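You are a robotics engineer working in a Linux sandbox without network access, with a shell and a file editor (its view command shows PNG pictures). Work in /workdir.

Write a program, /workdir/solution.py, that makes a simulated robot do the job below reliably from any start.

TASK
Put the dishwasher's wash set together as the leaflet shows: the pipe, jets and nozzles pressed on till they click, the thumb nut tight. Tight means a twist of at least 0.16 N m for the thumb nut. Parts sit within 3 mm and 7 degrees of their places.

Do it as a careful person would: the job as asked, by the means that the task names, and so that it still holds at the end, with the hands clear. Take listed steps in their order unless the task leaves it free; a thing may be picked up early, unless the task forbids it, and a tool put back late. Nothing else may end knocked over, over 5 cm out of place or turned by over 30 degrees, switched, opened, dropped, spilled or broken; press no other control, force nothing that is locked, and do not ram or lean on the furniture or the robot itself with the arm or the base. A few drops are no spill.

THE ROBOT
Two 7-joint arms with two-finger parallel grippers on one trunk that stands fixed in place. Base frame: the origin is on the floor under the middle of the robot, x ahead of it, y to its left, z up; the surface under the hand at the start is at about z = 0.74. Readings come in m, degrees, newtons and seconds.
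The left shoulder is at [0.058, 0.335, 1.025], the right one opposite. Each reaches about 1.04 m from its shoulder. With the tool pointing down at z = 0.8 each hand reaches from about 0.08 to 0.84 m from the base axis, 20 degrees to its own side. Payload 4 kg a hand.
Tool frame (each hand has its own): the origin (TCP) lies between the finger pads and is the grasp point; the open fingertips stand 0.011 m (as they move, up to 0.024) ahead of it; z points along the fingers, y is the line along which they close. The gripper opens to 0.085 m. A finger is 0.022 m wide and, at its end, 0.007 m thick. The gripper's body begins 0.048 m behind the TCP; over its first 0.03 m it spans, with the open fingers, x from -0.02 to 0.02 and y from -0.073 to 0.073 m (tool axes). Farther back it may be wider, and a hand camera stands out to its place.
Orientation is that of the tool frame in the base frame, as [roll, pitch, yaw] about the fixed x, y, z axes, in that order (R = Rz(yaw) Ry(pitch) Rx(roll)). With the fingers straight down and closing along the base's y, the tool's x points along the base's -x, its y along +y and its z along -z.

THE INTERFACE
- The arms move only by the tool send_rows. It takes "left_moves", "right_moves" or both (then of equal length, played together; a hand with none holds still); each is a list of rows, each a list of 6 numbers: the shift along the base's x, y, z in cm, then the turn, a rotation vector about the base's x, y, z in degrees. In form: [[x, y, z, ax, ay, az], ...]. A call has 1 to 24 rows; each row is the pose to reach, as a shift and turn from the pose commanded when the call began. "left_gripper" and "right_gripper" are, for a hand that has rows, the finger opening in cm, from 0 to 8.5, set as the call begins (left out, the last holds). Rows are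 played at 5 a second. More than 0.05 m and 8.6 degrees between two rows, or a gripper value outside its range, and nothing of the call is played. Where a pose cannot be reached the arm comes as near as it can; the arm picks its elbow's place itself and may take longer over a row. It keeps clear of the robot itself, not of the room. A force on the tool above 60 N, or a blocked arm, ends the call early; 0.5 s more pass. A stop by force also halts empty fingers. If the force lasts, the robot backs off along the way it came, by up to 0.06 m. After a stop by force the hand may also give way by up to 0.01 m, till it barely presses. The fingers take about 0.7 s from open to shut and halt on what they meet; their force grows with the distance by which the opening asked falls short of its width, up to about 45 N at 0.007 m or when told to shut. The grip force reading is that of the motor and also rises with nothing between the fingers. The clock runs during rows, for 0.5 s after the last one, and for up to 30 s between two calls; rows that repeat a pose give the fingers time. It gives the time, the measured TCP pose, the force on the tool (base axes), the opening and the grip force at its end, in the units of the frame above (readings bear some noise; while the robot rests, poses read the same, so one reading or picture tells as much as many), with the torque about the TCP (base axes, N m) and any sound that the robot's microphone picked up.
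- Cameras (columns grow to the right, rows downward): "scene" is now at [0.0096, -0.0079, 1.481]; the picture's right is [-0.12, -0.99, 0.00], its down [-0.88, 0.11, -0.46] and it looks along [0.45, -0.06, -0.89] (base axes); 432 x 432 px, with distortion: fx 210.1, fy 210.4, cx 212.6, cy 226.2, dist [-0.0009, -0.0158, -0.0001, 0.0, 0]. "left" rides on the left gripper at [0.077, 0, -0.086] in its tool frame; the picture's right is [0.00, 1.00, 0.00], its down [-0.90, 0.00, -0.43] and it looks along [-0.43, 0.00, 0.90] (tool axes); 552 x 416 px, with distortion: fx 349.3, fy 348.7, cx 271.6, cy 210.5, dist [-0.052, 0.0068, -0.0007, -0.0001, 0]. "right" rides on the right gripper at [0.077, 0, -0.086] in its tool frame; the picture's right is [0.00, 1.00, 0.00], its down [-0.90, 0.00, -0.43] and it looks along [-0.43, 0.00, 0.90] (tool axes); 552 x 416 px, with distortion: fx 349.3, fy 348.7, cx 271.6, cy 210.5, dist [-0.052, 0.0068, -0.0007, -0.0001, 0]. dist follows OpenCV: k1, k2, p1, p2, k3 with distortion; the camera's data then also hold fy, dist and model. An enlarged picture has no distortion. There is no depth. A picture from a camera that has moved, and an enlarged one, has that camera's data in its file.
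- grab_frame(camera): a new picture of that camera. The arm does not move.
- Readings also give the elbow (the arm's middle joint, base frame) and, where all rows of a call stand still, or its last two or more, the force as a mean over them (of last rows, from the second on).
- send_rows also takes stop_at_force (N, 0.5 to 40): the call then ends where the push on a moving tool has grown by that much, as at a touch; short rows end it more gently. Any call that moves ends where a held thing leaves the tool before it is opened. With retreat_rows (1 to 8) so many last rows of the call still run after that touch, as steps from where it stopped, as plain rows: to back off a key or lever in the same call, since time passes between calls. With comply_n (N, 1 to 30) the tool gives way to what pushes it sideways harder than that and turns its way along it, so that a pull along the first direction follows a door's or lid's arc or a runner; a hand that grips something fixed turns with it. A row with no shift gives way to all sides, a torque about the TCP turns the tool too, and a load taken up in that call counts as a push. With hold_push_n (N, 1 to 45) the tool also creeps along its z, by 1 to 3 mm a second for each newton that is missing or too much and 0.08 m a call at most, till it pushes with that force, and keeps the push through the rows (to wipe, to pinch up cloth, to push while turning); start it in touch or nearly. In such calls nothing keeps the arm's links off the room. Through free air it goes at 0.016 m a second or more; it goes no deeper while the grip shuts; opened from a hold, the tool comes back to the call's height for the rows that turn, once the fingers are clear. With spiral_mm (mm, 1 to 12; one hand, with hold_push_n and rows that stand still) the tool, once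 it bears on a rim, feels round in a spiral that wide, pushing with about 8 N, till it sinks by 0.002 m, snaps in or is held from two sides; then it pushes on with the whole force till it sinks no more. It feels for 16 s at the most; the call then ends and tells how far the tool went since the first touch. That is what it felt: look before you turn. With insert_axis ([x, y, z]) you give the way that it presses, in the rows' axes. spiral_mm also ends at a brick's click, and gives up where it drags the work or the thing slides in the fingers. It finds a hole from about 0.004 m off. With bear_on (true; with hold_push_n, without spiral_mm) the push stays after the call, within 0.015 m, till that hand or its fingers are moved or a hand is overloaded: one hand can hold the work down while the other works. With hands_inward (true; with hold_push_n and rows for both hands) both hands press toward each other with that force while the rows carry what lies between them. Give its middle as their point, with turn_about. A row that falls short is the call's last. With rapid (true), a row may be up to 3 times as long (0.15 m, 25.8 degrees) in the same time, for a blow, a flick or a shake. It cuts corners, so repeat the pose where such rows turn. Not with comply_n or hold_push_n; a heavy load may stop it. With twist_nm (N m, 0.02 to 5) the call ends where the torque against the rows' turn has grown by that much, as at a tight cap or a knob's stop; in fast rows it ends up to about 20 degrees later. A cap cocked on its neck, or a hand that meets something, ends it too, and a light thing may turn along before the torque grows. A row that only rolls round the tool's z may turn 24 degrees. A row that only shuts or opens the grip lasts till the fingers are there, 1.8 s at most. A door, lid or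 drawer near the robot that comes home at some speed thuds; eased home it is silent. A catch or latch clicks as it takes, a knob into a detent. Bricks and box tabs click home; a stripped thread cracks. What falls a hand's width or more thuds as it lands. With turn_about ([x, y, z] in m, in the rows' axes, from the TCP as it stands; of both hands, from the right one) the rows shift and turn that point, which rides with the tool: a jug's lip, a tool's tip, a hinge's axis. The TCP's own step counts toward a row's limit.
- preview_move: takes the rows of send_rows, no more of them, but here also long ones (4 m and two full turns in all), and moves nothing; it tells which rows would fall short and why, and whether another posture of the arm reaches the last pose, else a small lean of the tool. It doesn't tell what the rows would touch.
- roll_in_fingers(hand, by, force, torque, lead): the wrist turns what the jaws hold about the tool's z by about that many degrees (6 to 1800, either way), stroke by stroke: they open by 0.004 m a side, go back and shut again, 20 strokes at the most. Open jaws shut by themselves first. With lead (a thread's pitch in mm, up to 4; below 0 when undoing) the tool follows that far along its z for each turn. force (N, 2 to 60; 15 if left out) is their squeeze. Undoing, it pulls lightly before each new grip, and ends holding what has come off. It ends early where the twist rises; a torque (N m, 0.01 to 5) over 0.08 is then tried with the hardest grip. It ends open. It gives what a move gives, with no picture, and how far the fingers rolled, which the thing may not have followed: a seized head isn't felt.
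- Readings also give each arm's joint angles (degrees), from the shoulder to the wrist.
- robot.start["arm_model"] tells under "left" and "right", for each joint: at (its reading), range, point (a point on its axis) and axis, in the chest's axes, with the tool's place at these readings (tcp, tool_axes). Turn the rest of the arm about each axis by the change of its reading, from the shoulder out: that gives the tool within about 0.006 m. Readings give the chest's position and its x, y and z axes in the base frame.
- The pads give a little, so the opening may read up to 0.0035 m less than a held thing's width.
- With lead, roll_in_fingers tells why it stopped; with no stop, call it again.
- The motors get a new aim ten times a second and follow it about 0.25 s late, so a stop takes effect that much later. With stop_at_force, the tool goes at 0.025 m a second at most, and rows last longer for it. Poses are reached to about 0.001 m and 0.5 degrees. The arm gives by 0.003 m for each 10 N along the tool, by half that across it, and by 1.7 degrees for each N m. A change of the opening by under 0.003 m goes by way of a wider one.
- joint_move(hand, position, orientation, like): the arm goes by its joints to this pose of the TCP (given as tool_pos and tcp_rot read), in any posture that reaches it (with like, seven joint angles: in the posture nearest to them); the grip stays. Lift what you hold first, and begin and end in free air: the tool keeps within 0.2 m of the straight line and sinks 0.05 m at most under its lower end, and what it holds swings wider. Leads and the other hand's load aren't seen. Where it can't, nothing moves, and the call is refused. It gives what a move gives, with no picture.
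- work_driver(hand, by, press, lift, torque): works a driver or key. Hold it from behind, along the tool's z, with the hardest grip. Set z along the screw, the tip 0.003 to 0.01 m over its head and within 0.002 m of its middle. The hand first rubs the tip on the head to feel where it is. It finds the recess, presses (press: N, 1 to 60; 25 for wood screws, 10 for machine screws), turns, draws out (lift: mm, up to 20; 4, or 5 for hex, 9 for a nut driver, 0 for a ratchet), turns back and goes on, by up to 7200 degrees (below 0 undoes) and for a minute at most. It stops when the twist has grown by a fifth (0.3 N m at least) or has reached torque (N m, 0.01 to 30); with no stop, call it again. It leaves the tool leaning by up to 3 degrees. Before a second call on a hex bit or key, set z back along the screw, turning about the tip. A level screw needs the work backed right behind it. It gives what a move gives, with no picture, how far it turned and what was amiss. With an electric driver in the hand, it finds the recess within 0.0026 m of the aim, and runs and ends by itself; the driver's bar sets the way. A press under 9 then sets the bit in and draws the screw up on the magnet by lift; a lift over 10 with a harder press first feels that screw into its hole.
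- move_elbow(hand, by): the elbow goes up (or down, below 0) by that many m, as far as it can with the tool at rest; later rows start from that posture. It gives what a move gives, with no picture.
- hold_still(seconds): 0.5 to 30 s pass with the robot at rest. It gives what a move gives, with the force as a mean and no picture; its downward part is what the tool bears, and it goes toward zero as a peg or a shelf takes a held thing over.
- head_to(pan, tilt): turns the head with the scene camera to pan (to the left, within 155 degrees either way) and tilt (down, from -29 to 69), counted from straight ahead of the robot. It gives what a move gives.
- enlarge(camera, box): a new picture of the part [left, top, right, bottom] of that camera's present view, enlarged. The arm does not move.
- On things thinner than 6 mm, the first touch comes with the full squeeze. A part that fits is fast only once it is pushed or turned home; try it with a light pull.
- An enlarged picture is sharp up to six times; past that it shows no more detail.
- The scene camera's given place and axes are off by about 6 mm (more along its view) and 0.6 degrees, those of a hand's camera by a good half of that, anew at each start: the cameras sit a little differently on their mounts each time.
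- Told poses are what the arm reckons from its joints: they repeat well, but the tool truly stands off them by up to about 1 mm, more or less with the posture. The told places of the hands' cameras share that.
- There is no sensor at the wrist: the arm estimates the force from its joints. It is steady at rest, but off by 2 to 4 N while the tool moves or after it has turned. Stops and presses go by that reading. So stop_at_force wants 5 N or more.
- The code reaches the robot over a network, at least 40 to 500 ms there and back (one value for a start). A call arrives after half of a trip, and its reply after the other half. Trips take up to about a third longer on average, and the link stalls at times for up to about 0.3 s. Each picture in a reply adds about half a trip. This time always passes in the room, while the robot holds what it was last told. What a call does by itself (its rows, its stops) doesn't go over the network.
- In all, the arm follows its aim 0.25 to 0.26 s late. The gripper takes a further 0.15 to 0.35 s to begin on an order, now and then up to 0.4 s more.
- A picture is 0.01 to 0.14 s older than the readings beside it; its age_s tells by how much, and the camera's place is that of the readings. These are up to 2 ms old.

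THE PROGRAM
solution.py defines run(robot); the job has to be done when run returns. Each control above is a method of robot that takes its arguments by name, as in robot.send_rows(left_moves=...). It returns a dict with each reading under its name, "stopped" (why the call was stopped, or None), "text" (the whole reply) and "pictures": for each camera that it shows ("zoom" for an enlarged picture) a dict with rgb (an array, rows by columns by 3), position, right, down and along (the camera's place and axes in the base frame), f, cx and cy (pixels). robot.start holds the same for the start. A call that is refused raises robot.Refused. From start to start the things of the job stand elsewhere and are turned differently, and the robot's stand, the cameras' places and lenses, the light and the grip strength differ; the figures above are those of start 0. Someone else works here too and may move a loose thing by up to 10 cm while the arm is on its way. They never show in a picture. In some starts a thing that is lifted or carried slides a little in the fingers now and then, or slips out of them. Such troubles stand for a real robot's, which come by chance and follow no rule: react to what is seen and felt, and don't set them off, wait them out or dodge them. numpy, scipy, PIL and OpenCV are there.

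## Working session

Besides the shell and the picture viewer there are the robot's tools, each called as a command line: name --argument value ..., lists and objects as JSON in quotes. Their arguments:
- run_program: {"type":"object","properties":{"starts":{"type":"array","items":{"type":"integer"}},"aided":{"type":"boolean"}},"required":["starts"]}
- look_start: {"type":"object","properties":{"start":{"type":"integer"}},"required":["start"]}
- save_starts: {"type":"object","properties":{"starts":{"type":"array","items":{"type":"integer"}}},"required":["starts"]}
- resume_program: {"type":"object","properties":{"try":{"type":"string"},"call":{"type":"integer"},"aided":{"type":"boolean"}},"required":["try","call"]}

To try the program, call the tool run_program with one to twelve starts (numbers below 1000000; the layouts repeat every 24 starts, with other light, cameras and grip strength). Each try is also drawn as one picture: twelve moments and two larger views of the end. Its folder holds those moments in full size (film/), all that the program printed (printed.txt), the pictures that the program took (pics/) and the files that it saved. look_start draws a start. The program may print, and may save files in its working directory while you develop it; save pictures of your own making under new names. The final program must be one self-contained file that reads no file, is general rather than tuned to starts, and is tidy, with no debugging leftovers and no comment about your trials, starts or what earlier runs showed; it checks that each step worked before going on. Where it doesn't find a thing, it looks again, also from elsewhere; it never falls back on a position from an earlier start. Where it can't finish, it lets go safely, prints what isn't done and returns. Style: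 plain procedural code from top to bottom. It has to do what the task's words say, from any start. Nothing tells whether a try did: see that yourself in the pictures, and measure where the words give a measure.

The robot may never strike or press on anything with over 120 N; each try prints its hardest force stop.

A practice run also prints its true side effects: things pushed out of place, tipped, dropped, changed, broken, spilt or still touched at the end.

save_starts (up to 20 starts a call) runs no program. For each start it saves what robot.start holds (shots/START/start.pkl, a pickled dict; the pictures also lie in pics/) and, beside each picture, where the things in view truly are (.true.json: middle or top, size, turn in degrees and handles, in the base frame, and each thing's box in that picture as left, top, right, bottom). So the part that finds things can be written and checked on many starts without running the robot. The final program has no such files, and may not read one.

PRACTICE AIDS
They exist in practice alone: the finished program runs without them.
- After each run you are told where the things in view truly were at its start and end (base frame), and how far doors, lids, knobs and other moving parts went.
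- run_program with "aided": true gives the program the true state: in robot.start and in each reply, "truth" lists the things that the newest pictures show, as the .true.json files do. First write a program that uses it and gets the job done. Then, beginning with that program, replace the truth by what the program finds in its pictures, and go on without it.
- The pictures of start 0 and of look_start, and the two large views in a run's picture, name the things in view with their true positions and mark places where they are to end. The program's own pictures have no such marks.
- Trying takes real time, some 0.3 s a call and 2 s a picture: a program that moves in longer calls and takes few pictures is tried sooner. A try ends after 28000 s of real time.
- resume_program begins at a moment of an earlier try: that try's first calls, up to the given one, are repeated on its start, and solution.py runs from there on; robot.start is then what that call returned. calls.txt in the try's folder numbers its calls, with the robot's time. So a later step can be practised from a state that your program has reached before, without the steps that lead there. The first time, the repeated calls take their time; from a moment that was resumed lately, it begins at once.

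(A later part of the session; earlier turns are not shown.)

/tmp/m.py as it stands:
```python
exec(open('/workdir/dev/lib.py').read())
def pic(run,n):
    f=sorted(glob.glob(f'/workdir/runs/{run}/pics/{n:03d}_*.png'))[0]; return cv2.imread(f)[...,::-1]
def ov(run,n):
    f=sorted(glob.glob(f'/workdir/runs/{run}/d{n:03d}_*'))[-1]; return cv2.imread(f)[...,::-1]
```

```bash
cd /workdir && cat src/6_planning.py src/8_job.py
```

```text
# ---------------------------------------------------------------- planning grips
# A grip is (cost, width, tool frame in the part's frame).

def tilted_grips(ways, tilts):
    """Grips from above; a way is (cost, width, distance from the axis, height of the fingertips, yaw)."""
    result = []
    for cost, width, x, height, yaw in ways:
        for tilt in tilts:
            sine, cosine = np.sin(np.radians(abs(tilt))), np.cos(np.radians(tilt))
            aside = 6 * np.clip(tilt / 30, -1, 1)
            contact = tool_frame([x * MM, 0, (height + (11 - abs(aside)) * sine + 4 * cosine) * MM, yaw, tilt])
            tool = contact @ frame((aside * MM, 0, 4 * MM - fingertip(width * MM)))
            result.append((cost + abs(tilt) / 22, width * MM, tool))
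    return result


def carrying_grips(kind, tilts=TILTS):
    width, height = PARTS[kind]["grip"]
    ways = [(0, width, 0, height, 0)]
    if kind == "basket":
        ways += [(2, 55, 0, 31, yaw) for yaw in range(0, 180, 20)]
    if kind in ARMS:
        ways += [(0.8, width, 0, height, side * PARTS[kind]["slant"]) for side in (-1, 1)]
        ways += [(cost + 0.7, width, 0, height + 6, yaw) for cost, *_, yaw in ways]
    return tilted_grips(ways, tilts)


def dragging_grips(kind):
    """Grips on a spray arm's bar; lifted by one of these, the arm would swing down."""
    length, near, far, top = PARTS[kind]["bar"]
    ways = [(0, 2.2 * np.interp(abs(x), [26, length], [near, far]), x, top - 10, 0) for x in (-135, -95, -35, 35, 95, 135)]
    return tilted_grips(ways, TILTS)


def turning_grips(kind, lean, new_lean):
    """Grips by which a fallen part can be brought to a new lean: across its widest piece, or by its ends."""
    points, width = np.vstack(body_of(kind)), 2 * radius_of(kind)
    waist = points[np.hypot(*points.T[:2]) > 0.49 * width, 2]
    shifts = (0, -0.016, 0.016) if np.ptp(waist) > 0.04 else (0,)
    contacts = []
    for tilt in range(TILT_RANGE[0], TILT_RANGE[1] + 1, 6):
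        for side in (-1, 1):
            if TILT_RANGE[0] <= round(tilt + side * (lean - new_lean)) <= TILT_RANGE[1]:
                contacts += [(abs(tilt) / 40 + 30 * abs(shift), width, tool_frame([0, 0, waist.mean() + shift, 0, tilt + side * lean]))
                             for shift in shifts]
            if round(lean) == new_lean == 90:
                ends = np.linalg.inv(resting_place(kind, 90)) @ tool_frame([0, 0, width / 2, 90 * side, tilt])
                contacts.append((abs(tilt) / 40 + 1, points[:, 2].max(), ends))
    return [(cost, width, contact @ frame((0, 0, 5 * MM - fingertip(width)))) for cost, width, contact in contacts]


def hub_grips(kind, roll, tilts=(0,), depths=(11,), slants=(0,)):
    """Grips on the hub of a spray arm that lies on its side or its back."""
    rest = resting_place(kind, 0, roll)
    _, y, z = moved(rest, SOLIDS[kind][0]).T / MM
    ways = [(6 / depth + abs(slant) / 20, np.ptp(y), 0, z.max() - depth, yaw + slant)
            for depth, slant, yaw in product(depths, slants, (0, 180))]
    return [(cost, width, np.linalg.inv(rest) @ tool) for cost, width, tool in tilted_grips(ways, tilts)]


def seat_of(hand, kind, index):
    if kind in CARRIER:
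        near, far = PARTS[CARRIER[kind]]["studs"]
        stud = frame(((-near, near, -far, far)[index] * MM, 0, 0))
        return on_plate(hand, SPINDLE, PARTS[kind]["seat"], world["swing"][CARRIER[kind]]) @ stud
    xy = HOLES[index] if kind == "basket" else SOCKET if kind == "pipe" else SPINDLE
    return on_plate(hand, xy, PARTS[kind]["seat"], world["swing"].get(kind, 0))


def note_seated():
    """Put the seated parts where the plate and the swing of the arms have them now."""
    world["things"] = [thing for thing in world["things"] if not thing["seated"] or thing["kind"] not in PARTS]
    for kind, index in world["done"]:
        remember(kind, seat_of(None, kind, index), True)
    world["needed"] = {kind: sum(step[0] == kind for step in STEPS if step not in world["done"]) for kind in PARTS}


def loose_site(kind, place, points, aslant=False):
    """A site is where a part is taken or put: its place, the height of the ground and the obstacles
    above that, how far the hand withdraws from there (straight up, or aslant along its fingers),
    and the heights from which the part may be let go."""
    floor = lowest_of(kind, place)
    return dict(place=place, floor=floor, points=points[points[:, 2] > floor + 0.002], rise=HOVER, aslant=aslant,
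                drops=[0.0], options={})


def seat_site(kind, index):
    carrier = of_kind(CARRIER[kind], True)[0] if kind in CARRIER else None
    entry, slides = PARTS[kind]["entry"], not PARTS[kind].get("clicks") and kind != "nut"
    return dict(place=seat_of(None, kind, index), floor=0, points=obstacles(carrier), rise=(entry + 25) * MM,
                aslant=False, drops=np.arange(0, 0.36 * entry if slides else 1, 4) * MM, options={})


def withdrawn(pose, site, way):
    return pose - [*(way * tool_frame(pose)[:3, 2]), 0, 0] if site["aslant"] else raised(pose, way)


def lift_needed(poses, width, floor):
    """How much higher the hand has to be than these poses, to stay off the ground."""
    x, _, z = corners(hand_boxes(width)).reshape(-1, 3).T
    tilts = np.radians(poses[..., 4:])
    return np.maximum(0, floor + 0.0012 - poses[..., 2] - (x * np.sin(tilts) - z * np.cos(tilts)).min(-1))


def within_reach(hand, kind, site, width, grip):
    """The poses for this grip at this site that the arm can take, as (cost, pose)."""
    spins = range(0, 360, 15 if spins_freely(kind, site["place"]) else 180)
    poses = np.array([pose_of(site["place"] @ frame(yaw=spin) @ grip) for spin in spins])
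    lifts = lift_needed(poses, width, site["floor"])
    poses[:, 2] += lifts
    efforts = np.maximum(strain(hand, poses), strain(hand, np.array([withdrawn(pose, site, site["rise"]) for pose in poses])))
    return [(cost + 60 * lift, pose) for cost, pose, lift in zip(efforts, poses, lifts)
            if cost < 1 and lift < 0.009 and TILT_RANGE[0] <= round(pose[4]) <= TILT_RANGE[1]]


def with_room(hand, kind, site, width, grip):
    """Those of the poses within reach where the hand has room, as (cost, pose, drop)."""
    key, gap = (hand, grip.tobytes()), width + FINGER_PLAY
    if key not in site["options"]:
        site["options"][key] = []
        for cost, pose in within_reach(hand, kind, site, width, grip):
            drop = next((z for z in site["drops"] if clearance(hand, [raised(pose, z)], gap, site["points"]) > 0.003), None)
            if drop is not None:
                room = clearance(hand, [withdrawn(pose, site, way) for way in np.linspace(drop, site["rise"], 4)], gap, site["points"])
                cost += 1.5 * max(0, 1 - room.min() / 0.012) + 1 - room.mean() / AMPLE_ROOM
                if room.min() > 0.003:
                    site["options"][key].append((cost, pose, drop))
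    return site["options"][key]


def usable_grips(kind, site, grips):
    return [grip for grip in grips if any(with_room(hand, kind, site, *grip[1:]) for hand in SIDE)]


def plan_move(kind, source, target, grips):
    """The easiest way for one hand to take a part from one site to the other, or None."""
    best = dict(cost=np.inf)
    for grip_cost, width, grip in sorted(grips, key=lambda grip: grip[0]):
        for hand in SIDE:
            base = grip_cost + 0.2 * (hand in world["parked"])
            if base >= best["cost"]:
                continue
            picks = with_room(hand, kind, source, width, grip)
            puts = with_room(hand, kind, target, width, grip) if picks else []
            rolls = [[to_polar(hand, option[1])[3] for option in options] for options in (picks, puts)]
            for (pick_cost, pick, _), pick_roll in zip(picks, rolls[0]):
                for (put_cost, put, drop), put_roll in zip(puts, rolls[1]):
                    cost = base + pick_cost + put_cost + (abs(pick_roll - wrist_roll(hand)) + abs(put_roll - pick_roll)) / 600
                    if cost < best["cost"]:
                        best = dict(cost=cost, hand=hand, width=width, pick=pick, put=put, drop=drop)
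    return dict(best, kind=kind, source=source, target=target, purpose="seat") if "hand" in best else None


def cheapest(plans):
    return min(filter(None, plans), key=lambda plan: plan["cost"], default=None)


def free_places(kind, rest, points, near, far):
    """Where a part is free to rest so on the table; the places that suit the hand nearer to each of
    two points come first."""
    lean = lean_of(rest)
    spots = table_spots(0.04, 0.12 if lean else 0.06)
    spots[:, 2] = table_height()
    cost = 0.3 * np.linalg.norm(spots - near, axis=1)
    for point in (near, far):
        shoulder = min(SHOULDER.values(), key=lambda shoulder: np.linalg.norm(shoulder - point))
        cost += 10 * (np.linalg.norm((spots - shoulder)[:, :2], axis=1) - 0.5) ** 2
    shape = moved(rest, np.vstack(SOLIDS[kind]))
    column = np.array([(shape.min(0) - [0.015, 0.015, 0], shape.max(0) + [0.015, 0.015, 0.3])])
    for spot in spots[np.argsort(cost)]:
        for yaw in (0,) if spins_freely(kind, rest) else range(0, 360 if lean else 180, 30):
            place = frame(spot, yaw)
            if over_table(moved(place, corners(column)), 0.005).all() and box_distance(points, place, column) == AMPLE_ROOM:
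                yield place @ rest


def plan_relay(kind, source, seat, points, lean=0):
    """A move to a place on the table from where the part can be seated or, if it is to lean there, stood up."""
    fallen, here = has_fallen(kind, source["place"]), source["place"][:3, 3]
    grips = turning_grips(kind, lean_of(source["place"]), lean) if fallen else carrying_grips(kind, TILTS + STEEP_TILTS)
    grips, plans = usable_grips(kind, source, grips), []
    places = free_places(kind, resting_place(kind, lean), points, here, here if fallen else seat["place"][:3, 3])
    for place in islice(places, 150 if grips else 0):
        stop = loose_site(kind, place, points)
        first = plan_move(kind, source, stop, grips)
        if first and lean:
            next_lean = nearest_rest(kind, 90) if lean > 90 else 0
            onward = loose_site(kind, at_rest(kind, place, next_lean), points)
            second = plan_move(kind, stop, onward, turning_grips(kind, lean, next_lean))
        else:
            second = first and plan_move(kind, stop, stop if fallen else seat, carrying_grips(kind))
        if second:
            plans.append(dict(first, cost=first["cost"] + second["cost"], purpose="relay"))
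            if len(plans) == 6:
                break
    return cheapest(plans)


def plan_drag(kind, source, points):
    """A short way along the table, for a spray arm that lies too close to something to be lifted."""
    for way in (0.025, 0.05, 0.08):
        plans = []
        for direction in heading(source["place"][:, 0]) + np.arange(0, 360, 45):
            places = [frame(share * way * toward(direction)) @ source["place"] for share in np.linspace(0, 1, 6)]
            rooms = [box_distance(points, place, bounds_of(kind)) for place in places]
            stop = loose_site(kind, places[-1], points)
            borne = (over_plate if source["floor"] > table_height() + 0.02 else over_table)(places[-1][:3, 3], 0.01)
            onward = borne and min(rooms) >= min(rooms[0], 0.006) and plan_move(kind, stop, stop, carrying_grips(kind))
            plan = onward and plan_move(kind, source, stop, dragging_grips(kind))
            plans.append(plan and dict(plan, cost=plan["cost"] + onward["cost"], purpose="drag"))
        if any(plans):
            return cheapest(plans)
    return None


def rolling_way(pose, edge):
    """The tool frames that tip a spray arm over this edge of its hub, and those that then drag it on
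    as the fingers leave it."""
    tipping = [edge @ nudge(turn=(-bank, 0, 0)) @ np.linalg.inv(edge) @ tool_frame(pose) for bank in range(0, 51, 5)]
    return tipping, [frame(way * edge[:3, 1]) @ tipping[-1] for way in np.linspace(0, 0.04, 11)]


def rolling_effort(hand, kind, source, width, pose, edge):
    """The strain of tipping a spray arm this way; infinite where there is no room for it."""
    tools, boxes = np.concatenate(rolling_way(pose, edge))[::3], hand_boxes(width + FINGER_PLAY)
    leaning = np.array([(*tool[:3, 3], heading(-edge[:, 1]), 180 - lean_of(tool)) for tool in tools])
    effort = np.minimum(strain(hand, leaning), strain(hand, leaning * [1, 1, 1, 1, -1] + [0, 0, 0, 180, 0])).max()
    if effort > 0.8 or any(box_distance(source["points"], tool, boxes) < 0.008 for tool in tools):
        return np.inf
    landing = box_distance(source["points"], frame(0.025 * edge[:3, 1]) @ source["place"], bounds_of(kind))
    return effort if min(landing, *clearance(hand, leaning, width, source["points"])) > 0.008 else np.inf


def plan_roll(kind, source):
    """A grip by which a spray arm can be tipped from its back onto its side, or from its side upright."""
    place, plans = source["place"], []
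    hub, roll = (*middle_of(kind, place)[:2], source["floor"]), roll_of(kind, place)
    if source["floor"] > table_height() + 0.004 or abs(place[2, 0]) > 0.1 or not over_table(hub, 0.1):
        return None
    for hand, (_, width, grip), yaw in product(SIDE, hub_grips(kind, roll), range(0, 2 * roll, 180)):
        edge = frame(hub, heading(place[:, 0]) + yaw) @ frame((0, width / 2, 0))
        for cost, pose in within_reach(hand, kind, source, width, grip):
            cost += 2 * rolling_effort(hand, kind, source, width, pose, edge)
            if cost < 2 and with_room(hand, kind, source, width, grip):
                plans.append(dict(cost=cost, hand=hand, width=width, pick=pose, edge=edge,
                                  kind=kind, source=source, purpose="roll"))
    return cheapest(plans)


def plan_righting(kind, source, points):
    """Tip back a spray arm that has rolled over, or first take it to where that can be done."""
    plan, here, roll = plan_roll(kind, source), source["place"][:3, 3], roll_of(kind, source["place"])
    slants = np.multiply((0, -1, 1) if roll == 180 else (0,), PARTS[kind]["slant"])
    grips = usable_grips(kind, source, hub_grips(kind, roll, TILTS + STEEP_TILTS, (11, 7), slants))
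    if plan or not grips:
        return plan
    for place in islice(free_places(kind, resting_place(kind, 0, roll), points, here, here), 800):
        stop = loose_site(kind, place, points)
        plan = plan_roll(kind, stop) and plan_move(kind, source, stop, grips)
        if plan:
            return dict(plan, purpose="relay")
    return None


def plan_detour(thing, seat):
    """A move that brings a fallen or awkwardly placed part closer to where it can be seated from."""
    kind, place, points = thing["kind"], thing["place"], obstacles(thing)
    if roll_of(kind, place):
        return plan_righting(kind, loose_site(kind, place, points), points)
    leans = {0, nearest_rest(kind, 90), nearest_rest(kind, max(90, lean_of(place)))} if has_fallen(kind, place) else {0}
    choices = [(place, lean) for lean in sorted(leans)]
    if lean_of(place) > 1 and kind not in ("basket", "pipe", *ARMS):
        choices.append((at_rest(kind, place, 0), 0))  # Small parts can be picked out from any side.
    for taken_for, lean in choices:
        for aslant in (False, True):
            plan = plan_relay(kind, loose_site(kind, taken_for, points, aslant), seat, points, lean)
            if plan:
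                return plan
    return plan_drag(kind, loose_site(kind, place, points), points) if kind in ARMS else None


def plan_step(kind, index):
    """Choose a loose part for this seat and plan its next move; returns None if there is none."""
    seat = seat_site(kind, index)
    things = sorted(of_kind(kind, False), key=lambda thing: np.linalg.norm((thing["place"] - seat["place"])[:2, 3]))
    for thing in things:
        source = loose_site(kind, thing["place"], obstacles(thing))
        plan = not has_fallen(kind, thing["place"]) and plan_move(kind, source, seat, carrying_grips(kind))
        if plan:
            return dict(plan, thing=thing)
    for thing in things:
        plan = plan_detour(thing, seat)
        if plan:
            return dict(plan, thing=thing)
    return None


def plan_swing(kind, by):
    """A grip on an outer jet or nozzle, or on its bare stud, by which their arm can be turned this far."""
    plans = []
    for index in (2, 3):
        place, grips = seat_of(None, kind, index), carrying_grips(kind)
        if (kind, index) not in world["done"]:
            grips = tilted_grips([(0, 2 * PARTS[CARRIER[kind]]["stud"][0], 0, 2, 0)], TILTS)
        points = obstacles(*of_kind(kind, True), *of_kind(CARRIER[kind], True))
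        plan = plan_move(kind, *[loose_site(kind, place, points)] * 2, grips)
        if plan:
            way = [pose_of(about_spindle(None, turn) @ tool_frame(plan["pick"])) for turn in np.linspace(0, by, 6)]
            way = np.array(way + [raised(way[-1], 0.04)])
            if strain(plan["hand"], way).max() < 1 and clearance(plan["hand"], way, plan["width"] + FINGER_PLAY, points).min() > 0.003:
                plans.append(plan)
    return cheapest(plans)


def plan_strokes():
    """The hand, the first pose and the sweep of the longest strokes that turn the nut, or None."""
    points, plans = obstacles(*of_kind("nut", True)), []
    for hand in SIDE:
        for cost, width, grip in carrying_grips("nut"):
            poses = np.array([pose_of(seat_of(hand, "nut", 0) @ frame(yaw=-yaw) @ grip) for yaw in range(0, 360, 5)])
            effort = np.maximum(strain(hand, poses), strain(hand, raised(poses, 0.04)))
            effort += clearance(hand, poses, width + FINGER_PLAY, points) < 0.003
            for sweep in (45, 90, 135, 180):
                worst = np.max([np.roll(effort, -i) for i in range(sweep // 5 + 3)], axis=0)
                if worst.min() < 0.9:
                    plans.append(dict(cost=cost + 2 * worst.min() + 300 / sweep + (hand in world["parked"]),
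                                      hand=hand, first=poses[worst.argmin()], sweep=sweep))
    return cheapest(plans)


# ---------------------------------------------------------------- the job

def begin(robot):
    world.clear()
    world.update(robot=robot, reading=robot.start, things=[], done=[], setbacks=[], parked=set(), plate_for={}, swing=dict(ARMS),
                 correction={camera: np.zeros(9) for camera in ("scene", *SIDE)})
    world["aim"] = {hand: tool_now(hand) for hand in SIDE}


def make_room(kind):
    """Swing the spray arms away from a part that lies beneath them; tells whether there is one."""
    arms = [arm for arm in ARMS if (arm, 0) in world["done"]]
    for thing in of_kind(kind, False):
        spot = moved(np.linalg.inv(on_plate(None, SPINDLE)), middle_of(kind, thing["place"]))
        if arms and np.hypot(*spot[:2]) < 0.22:
            turn_arms({arm: heading(spot) + 90 for arm in arms})
            return True
    return False


def carry_out(plan, index):
    """Make the planned move. Returns whether the part is now in its seat, and where it last was."""
    hand, load = plan["hand"], take_hold(plan)
    if load is None:
        return False, plan["source"]["place"][:3, 3]
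    seated = False
    if plan["purpose"] == "drag":
        drag(plan, load)
    elif plan["purpose"] == "roll":
        roll_over(plan)
    else:
        glide(hand, withdrawn(aim_of(hand), plan["source"], HOVER))
        if plan["purpose"] == "relay":
            set_down(hand, load, plan["target"], plan["put"])
        else:
            seated = put_on(plan, load, index) and leave_seated(plan, load, index)
    put_back(plan, load)
    if reading(hand, "finger_gap") < load["width"]:
        dbg("DROPPED", plan["kind"], pose_of(tool_now(hand)))  #dbg
        command("hold_still", seconds=2)
    return seated, (tool_now(hand) @ load["hold"])[:3, 3]


def mount(kind, index):
    """Bring a part of this kind into its seat; tells whether it sits there."""
    last, hopeless = world["plate"][:3, 3] + [0.1, 0, 0], 0
    world["setbacks"].clear()
    for _ in range(14):
        if not world["plate_for"] and not survey():
            return False
        if len(of_kind(kind, False)) < world["needed"][kind] and search(kind, index, last):
            return True
        plan = plan_step(kind, index)
        if plan is None:
            hopeless += 1
            world["setbacks"].clear()
            if hopeless == 3:
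                return False
            if hopeless == 2 or not make_room(kind):
                world["things"] = [thing for thing in world["things"] if thing["seated"] or thing["kind"] != kind]
            continue
        dbg("plan", plan["hand"], plan["purpose"], plan["cost"], plan["width"], plan["pick"], plan["put"], plan["drop"], "aslant" * plan["source"]["aslant"])  #dbg
        seated, last = carry_out(plan, index)
        if seated:
            return True
    return False


def assemble():
    """Do the job in the leaflet's order; returns what isn't done."""
    if not survey():
        return "nothing is assembled, because the sump plate wasn't found"
    for kind, index in STEPS:
        dbg_state((kind, index))  #dbg
        if not mount(kind, index):
            return "these parts are not on: " + ", ".join(step[0] for step in STEPS if step not in world["done"])
        world["done"].append((kind, index))
        note_seated()
    dbg_state("tighten")  #dbg
    if not (tighten_nut() or tighten_nut()):
        return "the thumb nut is not tight"
    dbg_state("straighten")  #dbg
    if turn_arms(ARMS) > 7:
        return "the spray arms don't point as the leaflet shows"
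    return None


def run(robot):
    begin(robot)
    undone = assemble()
    print("Not done: " + undone if undone else "The wash set is assembled.")
    park_both()
    dbg_state("end")  #dbg
```

```bash
cd /workdir && cat src/7_handling.py
```

```text
# ---------------------------------------------------------------- measuring parts closely

def fit_part(view, kind, guesses, freedom, solids=()):
    """Like fit_place, for a part whose outline depends on where it is. The light decides which
    edge of a steel hub's bevel shows."""
    place, fits = guesses[len(guesses) // 2], []
    for bevel in (0, 0, 0.4, 0.75) if kind in ARMS else (0, 0):
        outline = in_sight(view, part_outline(view, kind, place, bevel), place, solids)
        place, quality = fit_place(view, outline, guesses, freedom)
        fits.append((place, quality))
    return max(fits[1:], key=lambda fit: fit[1])


def seated_above(height):
    """What stands higher than this on the plate, and so may hide things."""
    return [points[points[:, 2] > height] for points in solids_of([thing for thing in world["things"] if thing["seated"]])]


def solids_held(hand, load):
    return solids_of([dict(kind=load["kind"], place=tool_now(hand) @ load["hold"])])


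def fit_with_handle(view, kind, guesses, freedom, solids):
    """Like fit_part, for when a standing basket's handle may point any way."""
    place, quality = fit_part(view, kind, guesses, freedom, solids)
    if kind == "basket" and not has_fallen(kind, place):
        return fit_part(view, kind, [turn_to_handle(view, place)], freedom, solids)
    return place, quality


def measure_loose(hand, kind, place):
    """The exact place of the loose part that is thought to be here, or None if it doesn't show so."""
    view = take_close_up(hand, middle_of(kind, place), radius_of(kind) + (0.04 if kind in ARMS else 0.025))
    freedom = [0.002, 0.002, 0, 0, 0, 0 if spins_freely(kind, place) else 3]
    if has_fallen(kind, place):
        freedom = np.append(0.002 * np.hypot(*place[:2, :3]), 3 * np.abs(place[2, :3]) * [1, 1, 0])
    guesses = spread_out(place, 0.024 if kind in ARMS else 0.012, 0.001)
    seen, quality = fit_with_handle(view, kind, guesses, freedom, seated_above(middle_of(kind, place)[2] + 0.01))
    dbg("measured", kind, seen, quality)  #dbg
    return seen if quality > (0.85 if kind in CARRIER and spins_freely(kind, place) else 0.7) else None


def measure_held(hand, load):
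    """Note how the part sits in the fingers, where it may have slid or tipped; tells whether it shows there."""
    tool, kind = tool_now(hand), load["kind"]
    place = tool @ load["hold"]
    view = take_close_up(hand, middle_of(kind, place), radius_of(kind) + 0.02)
    pads = frame((0, 0, (PARTS[kind]["grip"][1] + 7) * MM))
    starts = [frame((0, 0, -slide * MM)) @ place for slide in range(0, 25, 6)]
    if kind in CARRIER:
        starts += [place @ pads @ frame(pitch=lean) @ np.linalg.inv(pads) for lean in range(-40, 41, 10) if lean]
    fits = []
    for start in starts:
        guesses = [frame((0, 0, z * MM)) @ start @ frame((x * MM, 0, 0)) for z in range(-3, 4) for x in range(-2, 3)]
        fits.append(fit_part(view, kind, guesses, [0.001, 0.0005, 0.001, 0, 2, 0]))
        if fits[0][1] > 0.95:
            break
    seen, quality = max(fits, key=lambda fit: fit[1])
    dbg("held", kind, (np.linalg.inv(place) @ seen)[:3, 3] * 1000, turn_between(frame(), np.linalg.inv(place) @ seen)[1], quality)  #dbg
    if quality < (0.7 if kind in CARRIER else 0.55):
        return False
    load["hold"] = np.linalg.inv(tool) @ seen
    return True


def note_swing(hand, kind, direction):
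    """Note that a spray arm points this way, as this hand's camera sees it."""
    world["swing"][kind] += wrap(heading(direction) - heading(on_plate(hand)[:, 0]) - world["swing"][kind], 180)
    note_seated()


def measure_stud(hand, load, index):
    """The seat of the jet or nozzle that the hand holds above it, or None if its stud doesn't show."""
    kind = load["kind"]
    seat = seat_of(hand, kind, index)
    view = take_close_up(hand, seat[:3, 3], 0.025)
    outline = in_sight(view, stud_outline(view, kind, seat), seat, solids_held(hand, load))
    guesses = [seat @ frame((x * MM, y * MM, 0)) for x in np.arange(-1.5, 1.6, 0.5) for y in np.arange(-14, 14.1, 0.4)]
    place, quality = fit_place(view, outline, guesses, [0.001, 0.001, 0, 0, 0, 0])
    dbg("stud", len(outline), np.linalg.inv(seat) @ place, quality)  #dbg
    if quality < 0.7 or len(outline) < 60:
        return None
    note_swing(hand, CARRIER[kind], (place - on_plate(hand, SPINDLE))[:, 3])
    return place


def measure_plate(hand, load):
    """Where this hand finds the plate in the arm's present posture, or None if it isn't there."""
    view, plate = take_picture(hand), on_plate(hand)
    solids = seated_above(plate[2, 3] + 0.001) + solids_held(hand, load)
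    outline = in_sight(view, plate_outline(), plate, solids)
    place, quality = fit_place(view, outline, [plate], [0.0005, 0.0005, 0.0003, 0, 0, 0.15])
    dbg("plate", len(outline), np.linalg.inv(plate) @ place, quality)  #dbg
    return plate if len(outline) < 20 else place if quality > 0.55 else None


def measure_swing(view, arm):
    """Note how far a spray arm has turned on the spindle; tells whether the view shows that."""
    hand, outline = view["camera"], [bar_outline(arm)[::2]]
    place = seat_of(hand, arm, 0)
    for kind, index in world["done"]:
        if CARRIER.get(kind) == arm:
            seat = seat_of(hand, kind, index)
            outline.append(moved(np.linalg.inv(place) @ seat, part_outline(view, kind, seat)[::2]))
    seen, _ = fit_place(view, np.vstack(outline), [place @ frame(yaw=yaw) for yaw in np.arange(-90, 90, 0.3)], [0, 0, 0, 0, 0, 1])
    outline = in_sight(view, np.vstack(outline), seen, seated_above(place[2, 3] + 0.04))
    seen, quality = fit_place(view, outline, [seen], [0.0005, 0.0005, 0.0005, 0, 0, 1])
    dbg("swing", arm, len(outline), np.linalg.inv(place) @ seen, quality)  #dbg
    if quality > 0.6:
        note_swing(hand, arm, seen[:, 0])
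    return quality > 0.6


def look_at_arms(hand, arms, load=None):
    """Measure the swing of these spray arms from above; tells whether that worked."""
    bring_in(hand)
    points = np.vstack([moved(seat_of(hand, arm, 0), bar_outline(arm)[:, 0]) for arm in arms])
    for yaws in (wrist_roll(hand) / 2 + np.array([-30, 0, 30]), (-120, -60, 60, 120)):
        score, pose = viewpoint(hand, points, 0.28, yaws)
        if score > 0 and travel(hand, pose, None if load else WIDE_OPEN, load):
            view = take_picture(hand)
            if all([measure_swing(view, arm) for arm in arms]):
                return True
    return False


def measure_seated(hand, kind, index):
    """The place of a part in the frame of its seat, or None if it doesn't show there."""
    seat, entry = seat_of(hand, kind, index), PARTS[kind]["entry"]
    view = take_close_up(hand, middle_of(kind, seat), radius_of(kind) + 0.025 + entry * MM / 3)
    swings = np.arange(-12, 12.1, 0.4) if kind in ARMS or kind in CARRIER else [0]
    heights = np.arange(-10 if kind == "nut" else -2, entry + 3)
    guesses = [about_spindle(hand, swing, z * MM) @ seat
               for z in np.roll(heights, len(heights) // 2 + heights[0]) for swing in swings]
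    freedom = [0.0004, 0.001 if kind in CARRIER else 0.0004, 0.002, 0, 0, 0 if spins_freely(kind, seat) else 3]
    hiding = [] if kind == "nut" else seated_above(moved(seat, bounds_of(kind)[:, 1])[:, 2].max() + 0.002)
    place, quality = fit_with_handle(view, kind, guesses, freedom, hiding)
    dbg("seated", kind, (np.linalg.inv(seat) @ place), quality)  #dbg
    if quality < 0.68:
        return None
    if kind in ARMS or kind in CARRIER:
        note_swing(hand, CARRIER.get(kind, kind), place[:, 0] if kind in ARMS else (place - on_plate(hand, SPINDLE))[:, 3])
    return np.linalg.inv(seat_of(hand, kind, index)) @ place


def sits_well(hand, kind, index, offset):
    """Whether a part that shows at this offset from its seat can stay so; otherwise it counts as loose."""
    if offset is None:
        return False
    if offset[2, 3] < 0.004 and abs(wrap(heading(offset[:, 0]), 180)) < 3.5 and not PARTS[kind].get("clicks"):
        return True
    remember(kind, seat_of(hand, kind, index) @ offset, inspected=True)
    return False


# ---------------------------------------------------------------- searching for a missing part

def look_at(points, distance, side=0):
    """Bring a hand camera to where it sees these points; returns its view, or None."""
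    solids = seated_above(points[:, 2].max() + 0.01)
    ways = {hand: viewpoint(hand, points, distance, range(-120, 121, 30), solids=solids, side=side) for hand in SIDE}
    hand = max(ways, key=lambda hand: ways[hand][0] - 0.12 * (hand in world["parked"]) + 0.1 * (hand in world["plate_for"]))
    if ways[hand][0] < 0:
        return None
    bring_in(hand)
    return take_picture(hand) if travel(hand, ways[hand][1], WIDE_OPEN) else None


def inspect(view, kind, middle):
    """Look from two sides at what this view shows here. Tells whether it is the part, and notes how it lies."""
    ray = [back_project(view, project(view, middle), table_height() + z) for z in np.arange(0.005, 0.22, 0.001)]
    views, close_ups = [with_clues(view, kind)], []
    for side in (1, -1):
        view = look_at(middle + radius_of(kind) * toward(np.arange(0, 360, 30)), 0.25, side)
        if view:
            views.append(with_clues(view, kind))
            middle = middle_of(kind, guess_pose(views, kind, [middle] * 60 + ray))
            close_ups.append(with_clues(take_close_up(view["camera"], middle, 0.13 if kind in ARMS else 0.05), kind))
    place, quality = fit_pose(close_ups, kind, middle) if close_ups else (None, 0)
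    dbg("INSPECTED", kind, place, quality)  #dbg
    if quality > 0.62:
        remember(kind, place, inspected=True)
    return quality > 0.62


def search_views(near):
    """Views of the ground around this point, then of the whole table, then of what is still unseen."""
    spots = ground_spots(0.02)
    spots = spots[~over_plate(spots, 0.015) | (spots[:, 2] > table_height() + 0.02)]
    spots = spots[np.argsort(np.linalg.norm((spots - near)[:, :2], axis=1))]
    for side in (0, 1, -1):
        yield look_at(spots[:80], 0.3, side)
    park_both()
    yield scan_table()
    for _ in range(30):
        if len(spots):
            level, ways = np.abs(spots[:, 2] - spots[0, 2]) < 0.01, np.linalg.norm(spots - spots[0], axis=1)
            view, seen = look_at(spots[level & (ways < 0.14)], 0.33), ways < 0.03
            if view:
                seen |= sample(open_sight(view, seated_above(spots[0, 2] + 0.01), 0.005), project(view, spots)) > 0.5
            spots = spots[~(level & seen)]
            yield view


def search(kind, index, near):
    """Look for a missing part, beginning near this point; tells whether it has fallen into its seat."""
    known, ruled_out = len(of_kind(kind, False)), []
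    at_seat = np.linalg.norm((seat_of(None, kind, index)[:3, 3] - near)[:2]) < 0.04
    dbg("SEARCH", kind, near)  #dbg
    for count, view in enumerate(search_views(near)):
        if view is None:
            continue
        if at_seat and count < 3 and sits_well(view["camera"], kind, index, measure_seated(view["camera"], kind, index)):
            return True
        if len(of_kind(kind, False)) <= known:
            note_parts(view)
        while len(of_kind(kind, False)) <= known and len(ruled_out) < 3 + count:
            score, middle = spot_stray(with_clues(view, kind), kind, ruled_out)
            dbg("stray", view["camera"], score, middle)  #dbg
            if score < 0.35:
                break
            ruled_out.append(middle)
            inspect(view, kind, middle)
        if len(of_kind(kind, False)) > known:
            break
    return False


# ---------------------------------------------------------------- handling parts

def holds(hand, width):
    return abs(reading(hand, "finger_gap") - width + 0.001) < 0.0035


def height_above(hand, pose):
    return reading(hand, "tool_pos")[2] - pose[2]


def grip_at(hand, pose, width, above=None):
    """Bring the open hand from above to this pose and shut it; tells whether it holds that width."""
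    above = raised(pose, 0.75 * height_above(hand, pose)) if above is None else above
    way = straight(aim_of(hand), above) + straight(above, pose)
    if not send(hand, way, width + FINGER_PLAY, stop_at_force=12)["stopped"]:
        set_gap(hand, 0)
    dbg("gripped", (tool_now(hand)[:3, 3] - pose[:3]) * 1000, reading(hand, "finger_gap") * 1000, reading(hand, "wrist_force"))  #dbg
    return holds(hand, width)


def let_go(hand, width, rise):
    set_gap(hand, width + FINGER_PLAY)
    glide(hand, raised(aim_of(hand), rise))


def aim_grip(plan):
    """Look closely at the part below the hand; returns its place and the pose that grips it, or None."""
    hand, kind, thing = plan["hand"], plan["kind"], plan["thing"]
    expected, view = thing["place"], take_picture(hand)
    if not thing["inspected"]:
        note_parts(view)
        thing = nearest_loose(kind, expected, 0.02)
        if thing is None:
            return None
    place = measure_loose(hand, kind, thing["place"])
    if not thing["inspected"] and (place is None or kind in ARMS and lacks_studs(view, kind, place)):
        forget(thing)
        inspect(view, kind, middle_of(kind, thing["place"]))
        return None
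    place = expected if place is None else place
    turn = 0 if spins_freely(kind, expected) else wrap(turn_between(expected, place)[2], 180)
    change = frame(middle_of(kind, place) * [1, 1, 0], turn) @ frame(middle_of(kind, expected) * [-1, -1, 0])
    pose = pose_of(change @ tool_frame(plan["pick"]))
    room = clearance(hand, [pose], plan["width"] + FINGER_PLAY, loose_site(kind, expected, obstacles(thing))["points"])
    thing["place"] = change @ expected
    if abs(turn) > 8 or strain(hand, pose) > 1.05 or room < 0.002:
        return None
    forget(thing)
    return change @ plan["source"]["place"], pose


def take_hold(plan):
    """Go to the part and grip it; returns the load, or None."""
    hand, kind, width, source = plan["hand"], plan["kind"], plan["width"], plan["source"]
    bring_in(hand)
    found = travel(hand, withdrawn(plan["pick"], source, HOVER), min(WIDE_OPEN, width + 0.04)) and aim_grip(plan)
    if not found:
        return None
    place, pose = found
    if not grip_at(hand, pose, width, withdrawn(pose, source, 0.75 * HOVER)):
        set_gap(hand, min(WIDE_OPEN, max(width + FINGER_PLAY, reading(hand, "finger_gap") + FINGER_PLAY / 2)))
        glide(hand, withdrawn(pose, source, HOVER))
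        world["setbacks"].append((hand, pose))
        return None
    if spins_freely(kind, place):
        place = frame(place[:3, 3], pose[3], lean_of(place))
    load = dict(kind=kind, width=width, hold=np.linalg.inv(tool_now(hand)) @ place)
    load["hold"][1, 3] -= middle_of(kind, load["hold"])[1]
    return load


def pose_for(load, place, near):
    """The hand's pose, close to the planned one, that brings its load to this place."""
    grip = np.linalg.inv(load["hold"])
    spin = wrap(near[3] - pose_of(place @ grip)[3])
    spin = spin if spins_freely(load["kind"], place) else 180 * round(spin / 180)
    pose = pose_of(place @ frame(yaw=spin) @ grip)
    pose[:3] += (place - tool_frame(pose) @ load["hold"])[:3, 3]
    return pose


def carry(hand, load, pose):
    """Take the load to a pose through free air; tells whether it got there."""
    return holds(hand, load["width"]) and travel(hand, pose, load=load) and holds(hand, load["width"])


def set_down(hand, load, site, near):
    """Put the load down at this site; tells whether it got there."""
    pose = pose_for(load, site["place"], near)
    pose = raised(pose, lift_needed(pose, load["width"], site["floor"]))
    if not carry(hand, load, withdrawn(pose, site, HOVER)):
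        return False
    glide(hand, raised(pose, -0.0005), stop_at_force=8)
    arrived = holds(hand, load["width"])
    set_gap(hand, load["width"] + FINGER_PLAY)
    glide(hand, withdrawn(pose, site, HOVER))
    if arrived:
        remember(load["kind"], site["place"], inspected=roll_of(load["kind"], site["place"]) == 180)
    return arrived


def put_back(plan, load):
    """Set the load down where it was taken or, failing that, on what lies below it."""
    hand, width = plan["hand"], load["width"]
    for _ in range(2):
        if holds(hand, width):
            set_down(hand, load, plan["source"], plan["pick"])
    if holds(hand, width):
        glide(hand, raised(aim_of(hand), TABLE_Z - aim_of(hand)[2]), stop_at_force=8)
        let_go(hand, width, HOVER)


def drag(plan, load):
    hand = plan["hand"]
    glide(hand, aim_of(hand) + [*(plan["target"]["place"] - plan["source"]["place"])[:3, 3], 0, 0], stop_at_force=12)
    remember(load["kind"], squared_up(load["kind"], tool_now(hand) @ load["hold"]))
    let_go(hand, load["width"], HOVER)


def roll_over(plan):
    """Tip the gripped spray arm far enough for it to come down a quarter turn on."""
    hand, width, upright = plan["hand"], plan["width"], world["aim"][plan["hand"]]
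    edge = upright @ np.linalg.inv(tool_frame(plan["pick"])) @ plan["edge"]
    tipping, leaving = rolling_way(aim_of(hand), edge)
    if not play(hand, tipping, stop_at_force=20)["stopped"]:
        play(hand, leaving[:1], width + 0.003)
        play(hand, leaving, stop_at_force=20)
    tool = world["aim"][hand]
    rising = [nudge(tool[:3, 3] + (0, 0, HOVER * min(1, 2 * share)), max(0, 2 * share - 1) * turn_between(tool, upright))
              @ frame(-tool[:3, 3]) @ tool for share in np.linspace(0, 1, 15)]
    play(hand, rising, width + FINGER_PLAY)


def push_home(hand, kind, goal, drop, attempt):
    """Lower the held part into its seat, feeling round if it lands on a rim; tells whether it went in."""
    clicks, entry = PARTS[kind].get("clicks"), PARTS[kind]["entry"] * MM

    def went_in(reply):
        dbg("pushed", (reading(hand, "tool_pos") - goal[:3]) * 1000, "drop", drop * 1000, reply.get("heard"))  #dbg
        if clicks:
            return any(sound in str(reply.get("heard")) for sound in ("snap", "click"))
        return height_above(hand, goal) < drop + max(0.003, entry / 4)

    above, bottom = raised(goal, entry + 0.008), raised(goal, -0.02 if clicks else drop - 0.001)
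    way = [*straight(aim_of(hand), above), above, *straight(above, bottom)]
    if went_in(send(hand, way, stop_at_force=13 + attempt if clicks else 9)):
        return True
    if kind in CARRIER or reading(hand, "finger_gap") < 0.003:
        return False
    return went_in(send(hand, [aim_of(hand)] * 2, hold_push_n=14 if clicks else 9, spiral_mm=3, insert_axis=[0, 0, -1]))


def put_on(plan, load, index):
    """Carry the part to its seat and push it home; the hand keeps hold of it."""
    hand, kind, rise, looked = plan["hand"], load["kind"], plan["target"]["rise"], False
    give = 0.9 if kind == "nozzle" else 0  # The rinse arm tips under the push, which moves its stud outward.
    for attempt, outward in enumerate(give + np.array([0, 0, -0.9, 0.6, 0, -1.8, 0.9])):
        hover = raised(pose_for(load, seat_of(hand, kind, index), plan["put"]), rise)
        if kind in CARRIER:
            hover[:3] -= toward(hover[3]) * (0.002 + rise * np.tan(np.radians(max(0, hover[4]))))
        if not (carry(hand, load, hover) and measure_held(hand, load)):
            return False
        if lean_of(tool_frame(plan["put"]) @ load["hold"]) > 8:
            return False
        if kind in CARRIER:
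            seat = measure_stud(hand, load, index)
            if seat is None and not looked:
                looked = look_at_arms(hand, [CARRIER[kind]], load)
                continue
            seat, looked = seat_of(hand, kind, index) if seat is None else seat, False
        else:
            plate = measure_plate(hand, load)
            if plate is None:
                world["plate_for"].clear()
                return False
            seat = plate @ np.linalg.inv(on_plate(hand)) @ seat_of(hand, kind, index)
        goal = pose_for(load, seat @ frame(((-1, 1)[index % 2] * outward * MM, 0, 0)), hover)
        if push_home(hand, kind, goal, plan["drop"], attempt):
            return True
        glide(hand, raised(aim_of(hand), hover[2] - aim_of(hand)[2]))
    world["setbacks"].append((hand, plan["put"]))
    return False


def leave_seated(plan, load, index):
    """Let go of the part and tell whether it sits in its seat; one that hangs on its way down is pushed on."""
    hand, kind = plan["hand"], load["kind"]
    home = pose_for(load, seat_of(hand, kind, index), aim_of(hand))
    if kind in CARRIER:
        glide(hand, raised(aim_of(hand), home[2] - aim_of(hand)[2]))
    for pushes_left in (2, 1, 0):
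        let_go(hand, load["width"], max(0.05, plan["target"]["rise"]) - height_above(hand, home))
        offset = measure_seated(hand, kind, index)
        if PARTS[kind].get("clicks"):
            return True
        if offset is None or offset[2, 3] < 0.004 or not pushes_left:
            break
        if grip_at(hand, raised(home, max(offset[2, 3], plan["drop"])), load["width"]):
            send(hand, [aim_of(hand)] * 2, hold_push_n=9, spiral_mm=2, insert_axis=[0, 0, -1])
    return sits_well(hand, kind, index, offset)


def turn_arms(goals):
    """Turn the spray arms to these angles on the plate; returns how far the worst is then off."""
    for attempt in range(10):
        hand = min(world["plate_for"], key=lambda hand: np.linalg.norm(SHOULDER[hand] - world["plate"][:3, 3]) + 0.1 * (hand in world["parked"]))
        seen = look_at_arms(hand, list(goals)[::-1])
        turns = {kind: wrap(goals[arm] - world["swing"][arm], 180) for kind, arm in CARRIER.items() if arm in goals}
        dbg("STRAIGHTEN", *turns.values())  #dbg
        steps = [(kind, np.clip(turns[kind], -most, most)) for most in (60, 30, 12) for kind in turns
                 if seen and abs(turns[kind]) > 0.7 + 0.1 * attempt]
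        plan, by = next(((plan, by) for kind, by in steps for plan in [plan_swing(kind, by)] if plan), (None, 0))
        if plan is None:
            break
        hand, width = plan["hand"], plan["width"]
        bring_in(hand)
        if travel(hand, raised(plan["pick"], 0.04), width + FINGER_PLAY):
            if grip_at(hand, plan["pick"], width):
                swing_hand(hand, by, 2, stop_at_force=12)
            let_go(hand, width, 0.04)
    return max(map(abs, turns.values()))


def stroke_left(hand, first, sweep):
    return sweep / 2 + wrap(aim_of(hand)[3] - first[3] + sweep / 2)


def turn_nut(hand, first, sweep):
    """One stroke with the nut in the fingers. Tells whether the nut stood firm: it stopped the hand
    with the full twist three times running, or its corners forced the fingers apart."""
    narrowest, stops = reading(hand, "finger_gap"), 0
    while stops or stroke_left(hand, first, sweep) > 3:
        by, step = (8, 1.2) if stops else (stroke_left(hand, first, sweep), 7.6)
        stopped = swing_hand(hand, -by, step, by * (NUT_PITCH / 360 + 0.0007 / sweep), twist_nm=NUT_TWIST)["stopped"]
        stops = stops + 1 if stopped else 0
        narrowest = min(narrowest, reading(hand, "finger_gap"))
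        if stopped and "torque" not in stopped:
            break
        if stops == 3 or reading(hand, "finger_gap") > narrowest + 0.0007:
            return True
    return False


def tighten_nut():
    """Screw the nut down stroke by stroke; tells whether it is all the way down and tight."""
    plan = plan_strokes()
    dbg("strokes", *(plan or {}).values())  #dbg
    if plan is None:
        return False
    hand, first, sweep = plan["hand"], plan["first"], plan["sweep"]
    width, lead = PARTS["nut"]["grip"][0] * MM, sweep / 360 * NUT_PITCH
    bring_in(hand)
    if not travel(hand, raised(first, 0.04), width + FINGER_PLAY):
        return False
    height, firm_strokes = 0.0, 0
    for _ in range(int(2 * NUT_TRAVEL / lead)):
        if not grip_at(hand, raised(first, height), width):
            break
        firm = turn_nut(hand, first, sweep)
        set_gap(hand, width + FINGER_PLAY)
        offset = measure_seated(hand, "nut", 0)
        height = max(height - lead if offset is None else offset[2, 3], -NUT_TRAVEL)
        firm_strokes = firm_strokes + firm if firm or height < 0.001 - NUT_TRAVEL else 0
        if firm_strokes == 2:
            break
        swing_hand(hand, sweep - stroke_left(hand, first, sweep))
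        trim_aim(hand)
    dbg("NUT", firm_strokes, height * 1000)  #dbg
    let_go(hand, width, 0.04)
    return firm_strokes == 2 and height < 0.0025 - NUT_TRAVEL
```

View /workdir/runs/044_start113/film.png

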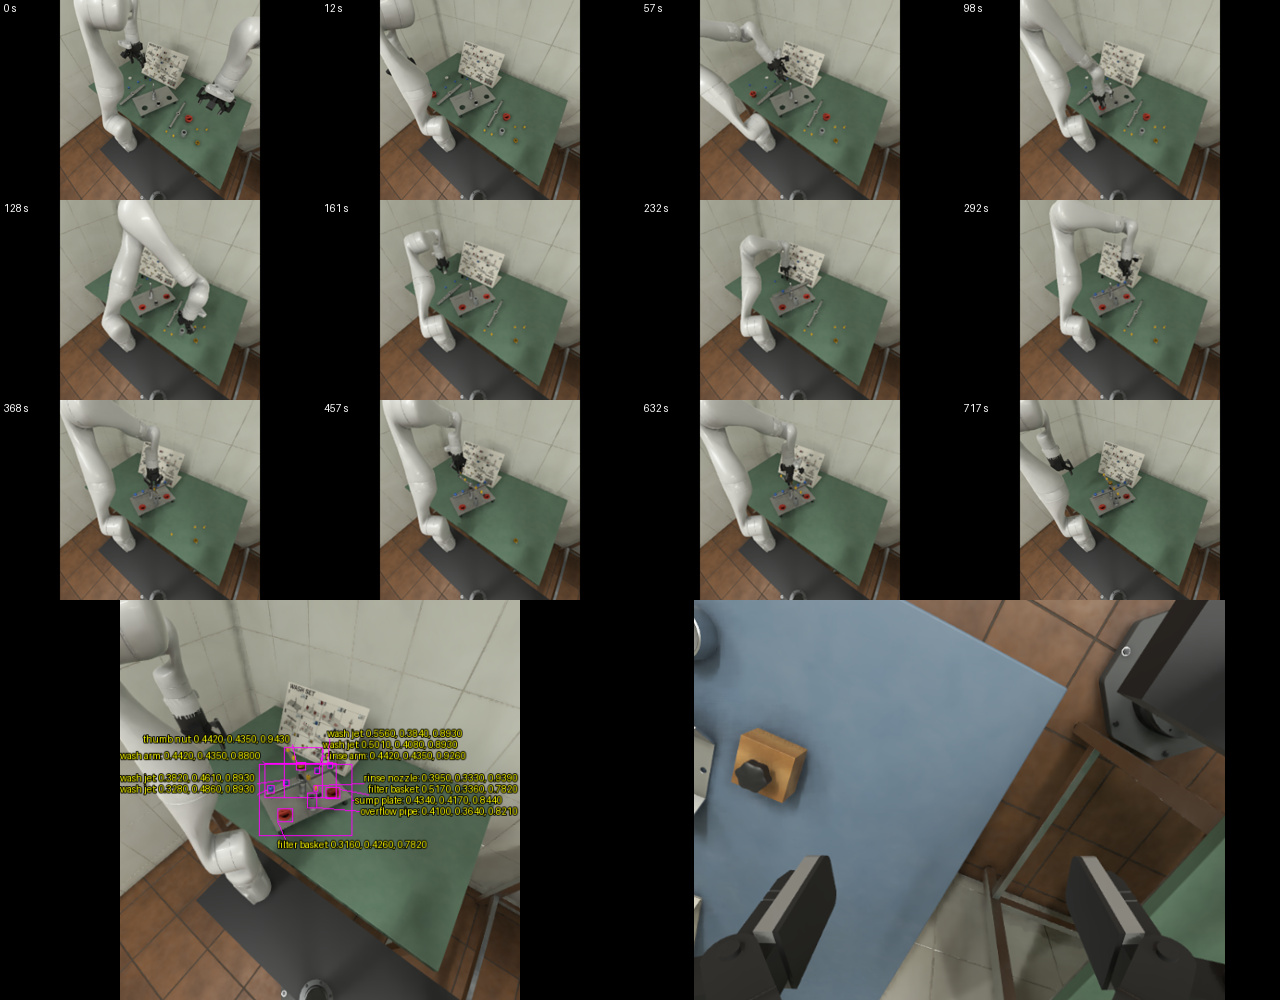

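```bash
cd /workdir && cat dev/pushes.py; cat dev/log.sh; cat dev/m.py; python dev/pushes.py 044 | cut -c1-250 | head -60
```

```text
exec(open('/workdir/dev/m.py').read())
rows=[]
for run in runs_like(*sys.argv[1:]):
    if run=='022_start50': continue
    w=pickle.load(open(sorted(glob.glob(f'runs/{run}/state*'))[-1],'rb'));world.update(w);sp=on_plate(None,SPINDLE)[:2,3]*1000
    step='';
    for l in open(f'runs/{run}/log.txt'):
        if '=====' in l: step=l.split('=====')[1]
        if 'nozzle' not in step: continue
        if m:=re.search(r' stud \d+ <(\S+) (\S+) .*> (\S+)',l): sx,q=float(m[1]),float(m[3])
        if m:=re.search(r"force': (1[3-9]|2[01])\} \[(\S+) (\S+) (\S+) y(\S+) t(\S+)\]",l): f,x,y,z,yaw,tilt=map(float,m.groups())
        if (m:=re.search(r'pushed \((\S+) (\S+) (\S+)\)',l)) and q>.7:
            e=np.array([float(m[1]),float(m[2])]);r=unit(np.array([x,y])-sp);t=np.array([-r[1],r[0]]);c=toward(yaw)[:2]
            idx=int(step.strip()[-2]);aside=[0,0,0,.8,-.8,1.5,-1.5][int(f)-(15 if run[:3]=='028' else 13)]*c
            rows.append((idx>1,'snap' in l,(e+aside)@r,(e+aside)@t,(e+aside)@c,e@[-c[1],c[0]],c@r,sx*(1 if idx%2 else -1),tilt,float(m[3])))
R=np.array(rows,float);np.save('/tmp/pushes.npy',R)
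im=np.full((420,1260,3),255,np.uint8)
for k,(a,b,name) in enumerate([(2,3,'radial/tang'),(4,5,'cam/side'),(6,7,'c.r x2 / stud radial')]):
    o=np.array([210+420*k,210]);cv2.putText(im,name,(420*k+5,15),0,.5,(0,0,0))
    for g in range(-2,3):
        cv2.line(im,(o[0]+70*g,0),(o[0]+70*g,420),(200,200,200) if g else (0,0,0));cv2.line(im,(420*k,210+70*g),(420*k+410,210+70*g),(200,200,200) if g else (0,0,0))
    for r in R: cv2.circle(im,(int(o[0]+70*r[a]*(2 if k==2 else 1)),int(o[1]-70*r[b])),5 if r[0] else 3,(0,160,0) if r[1] else (0,0,255),-1 if r[0] else 1)
cv2.imwrite('/tmp/a.png',im)
for o in (0,1): print('outer' if o else 'inner',(R[:,0]==o).sum(),R[R[:,0]==o,1].mean())
#!/bin/bash
# log.sh run [from] [to]
awk -v a=${2:-0} -v b=${3:-9999} '$1>=a && $1<=b' /workdir/runs/$1/log.txt | grep -v " route \| seen " | sed -E 's/ T \([^)]*\)//; s/stopped in row ([0-9]+) \((left|right) hand\): (.{30}).*/STOP\1 \3/; s/\{.stop_at_force.: ([0-9]+)\}/f\1/' | cut -c1-170
exec(open('/workdir/dev/lib.py').read())
_C={}
def calls(run):
    if run not in _C: _C[run]=load_calls(run)
    return _C[run][1]
def pic(run,n):
    return list(decode(calls(run)[n-1][2])['pictures'].values())[0]['rgb']
def ov(run,n,k=-1):
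    f=sorted(glob.glob(f'/workdir/runs/{run}/d{n:03d}_*'))[k]; return cv2.imread(f)[...,::-1]
def fit(im,w=552,h=416):
    s=min(w/im.shape[1],h/im.shape[0]); return cv2.resize(im,None,fx=s,fy=s,interpolation=cv2.INTER_AREA)
for _f in ('/tmp/a.png','/tmp/b.png'):
    if os.path.exists(_f): os.remove(_f)
import re
def at_call(run,n):
    """world as at the last state before call n, with the robot about to replay call n"""
    calls(run);start,C=_C[run]
    st=[f for f in sorted(glob.glob(f'/workdir/runs/{run}/state*.pkl')) if int(f[-7:-4])>0]
    f=([f for f in st if int(f[-7:-4])<n] or st[:1])[-1]
    world.clear();world.update(pickle.load(open(f,'rb')));rb=Replay(start,C);rb.i=n-1
    world.update(robot=rb,reading=[c[2] for c in C[:n] if 'left_tool_pos' in c[2]][-1]);DBG.update(log=False,n=n-1)
    world.setdefault('setbacks',[])
    if isinstance(world['table'],tuple): world['table']=world['table'][0]
def view_at(run,n):
    at_call(run,n);a=calls(run)[n-1][1];return take_picture(a['camera'],a.get('box'))
def logged(pattern,runs):
    for run in runs:
        for l in open(f'/workdir/runs/{run}/log.txt'):
            if re.search(pattern,l): yield run,int(l.split()[0]),l.strip()
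def parse_place(l):
    x,y,z,yaw=map(float,re.search(r'<(\S+) (\S+) (\S+) y(\S+)',l).groups());return frame(np.array([x,y,z])*MM,yaw)
def runs_like(*p): return [os.path.basename(d) for q in p for d in sorted(glob.glob('/workdir/runs/'+q+'*'))]
outdir()
inner 12 1.0
outer 21 0.5714285714285714
```

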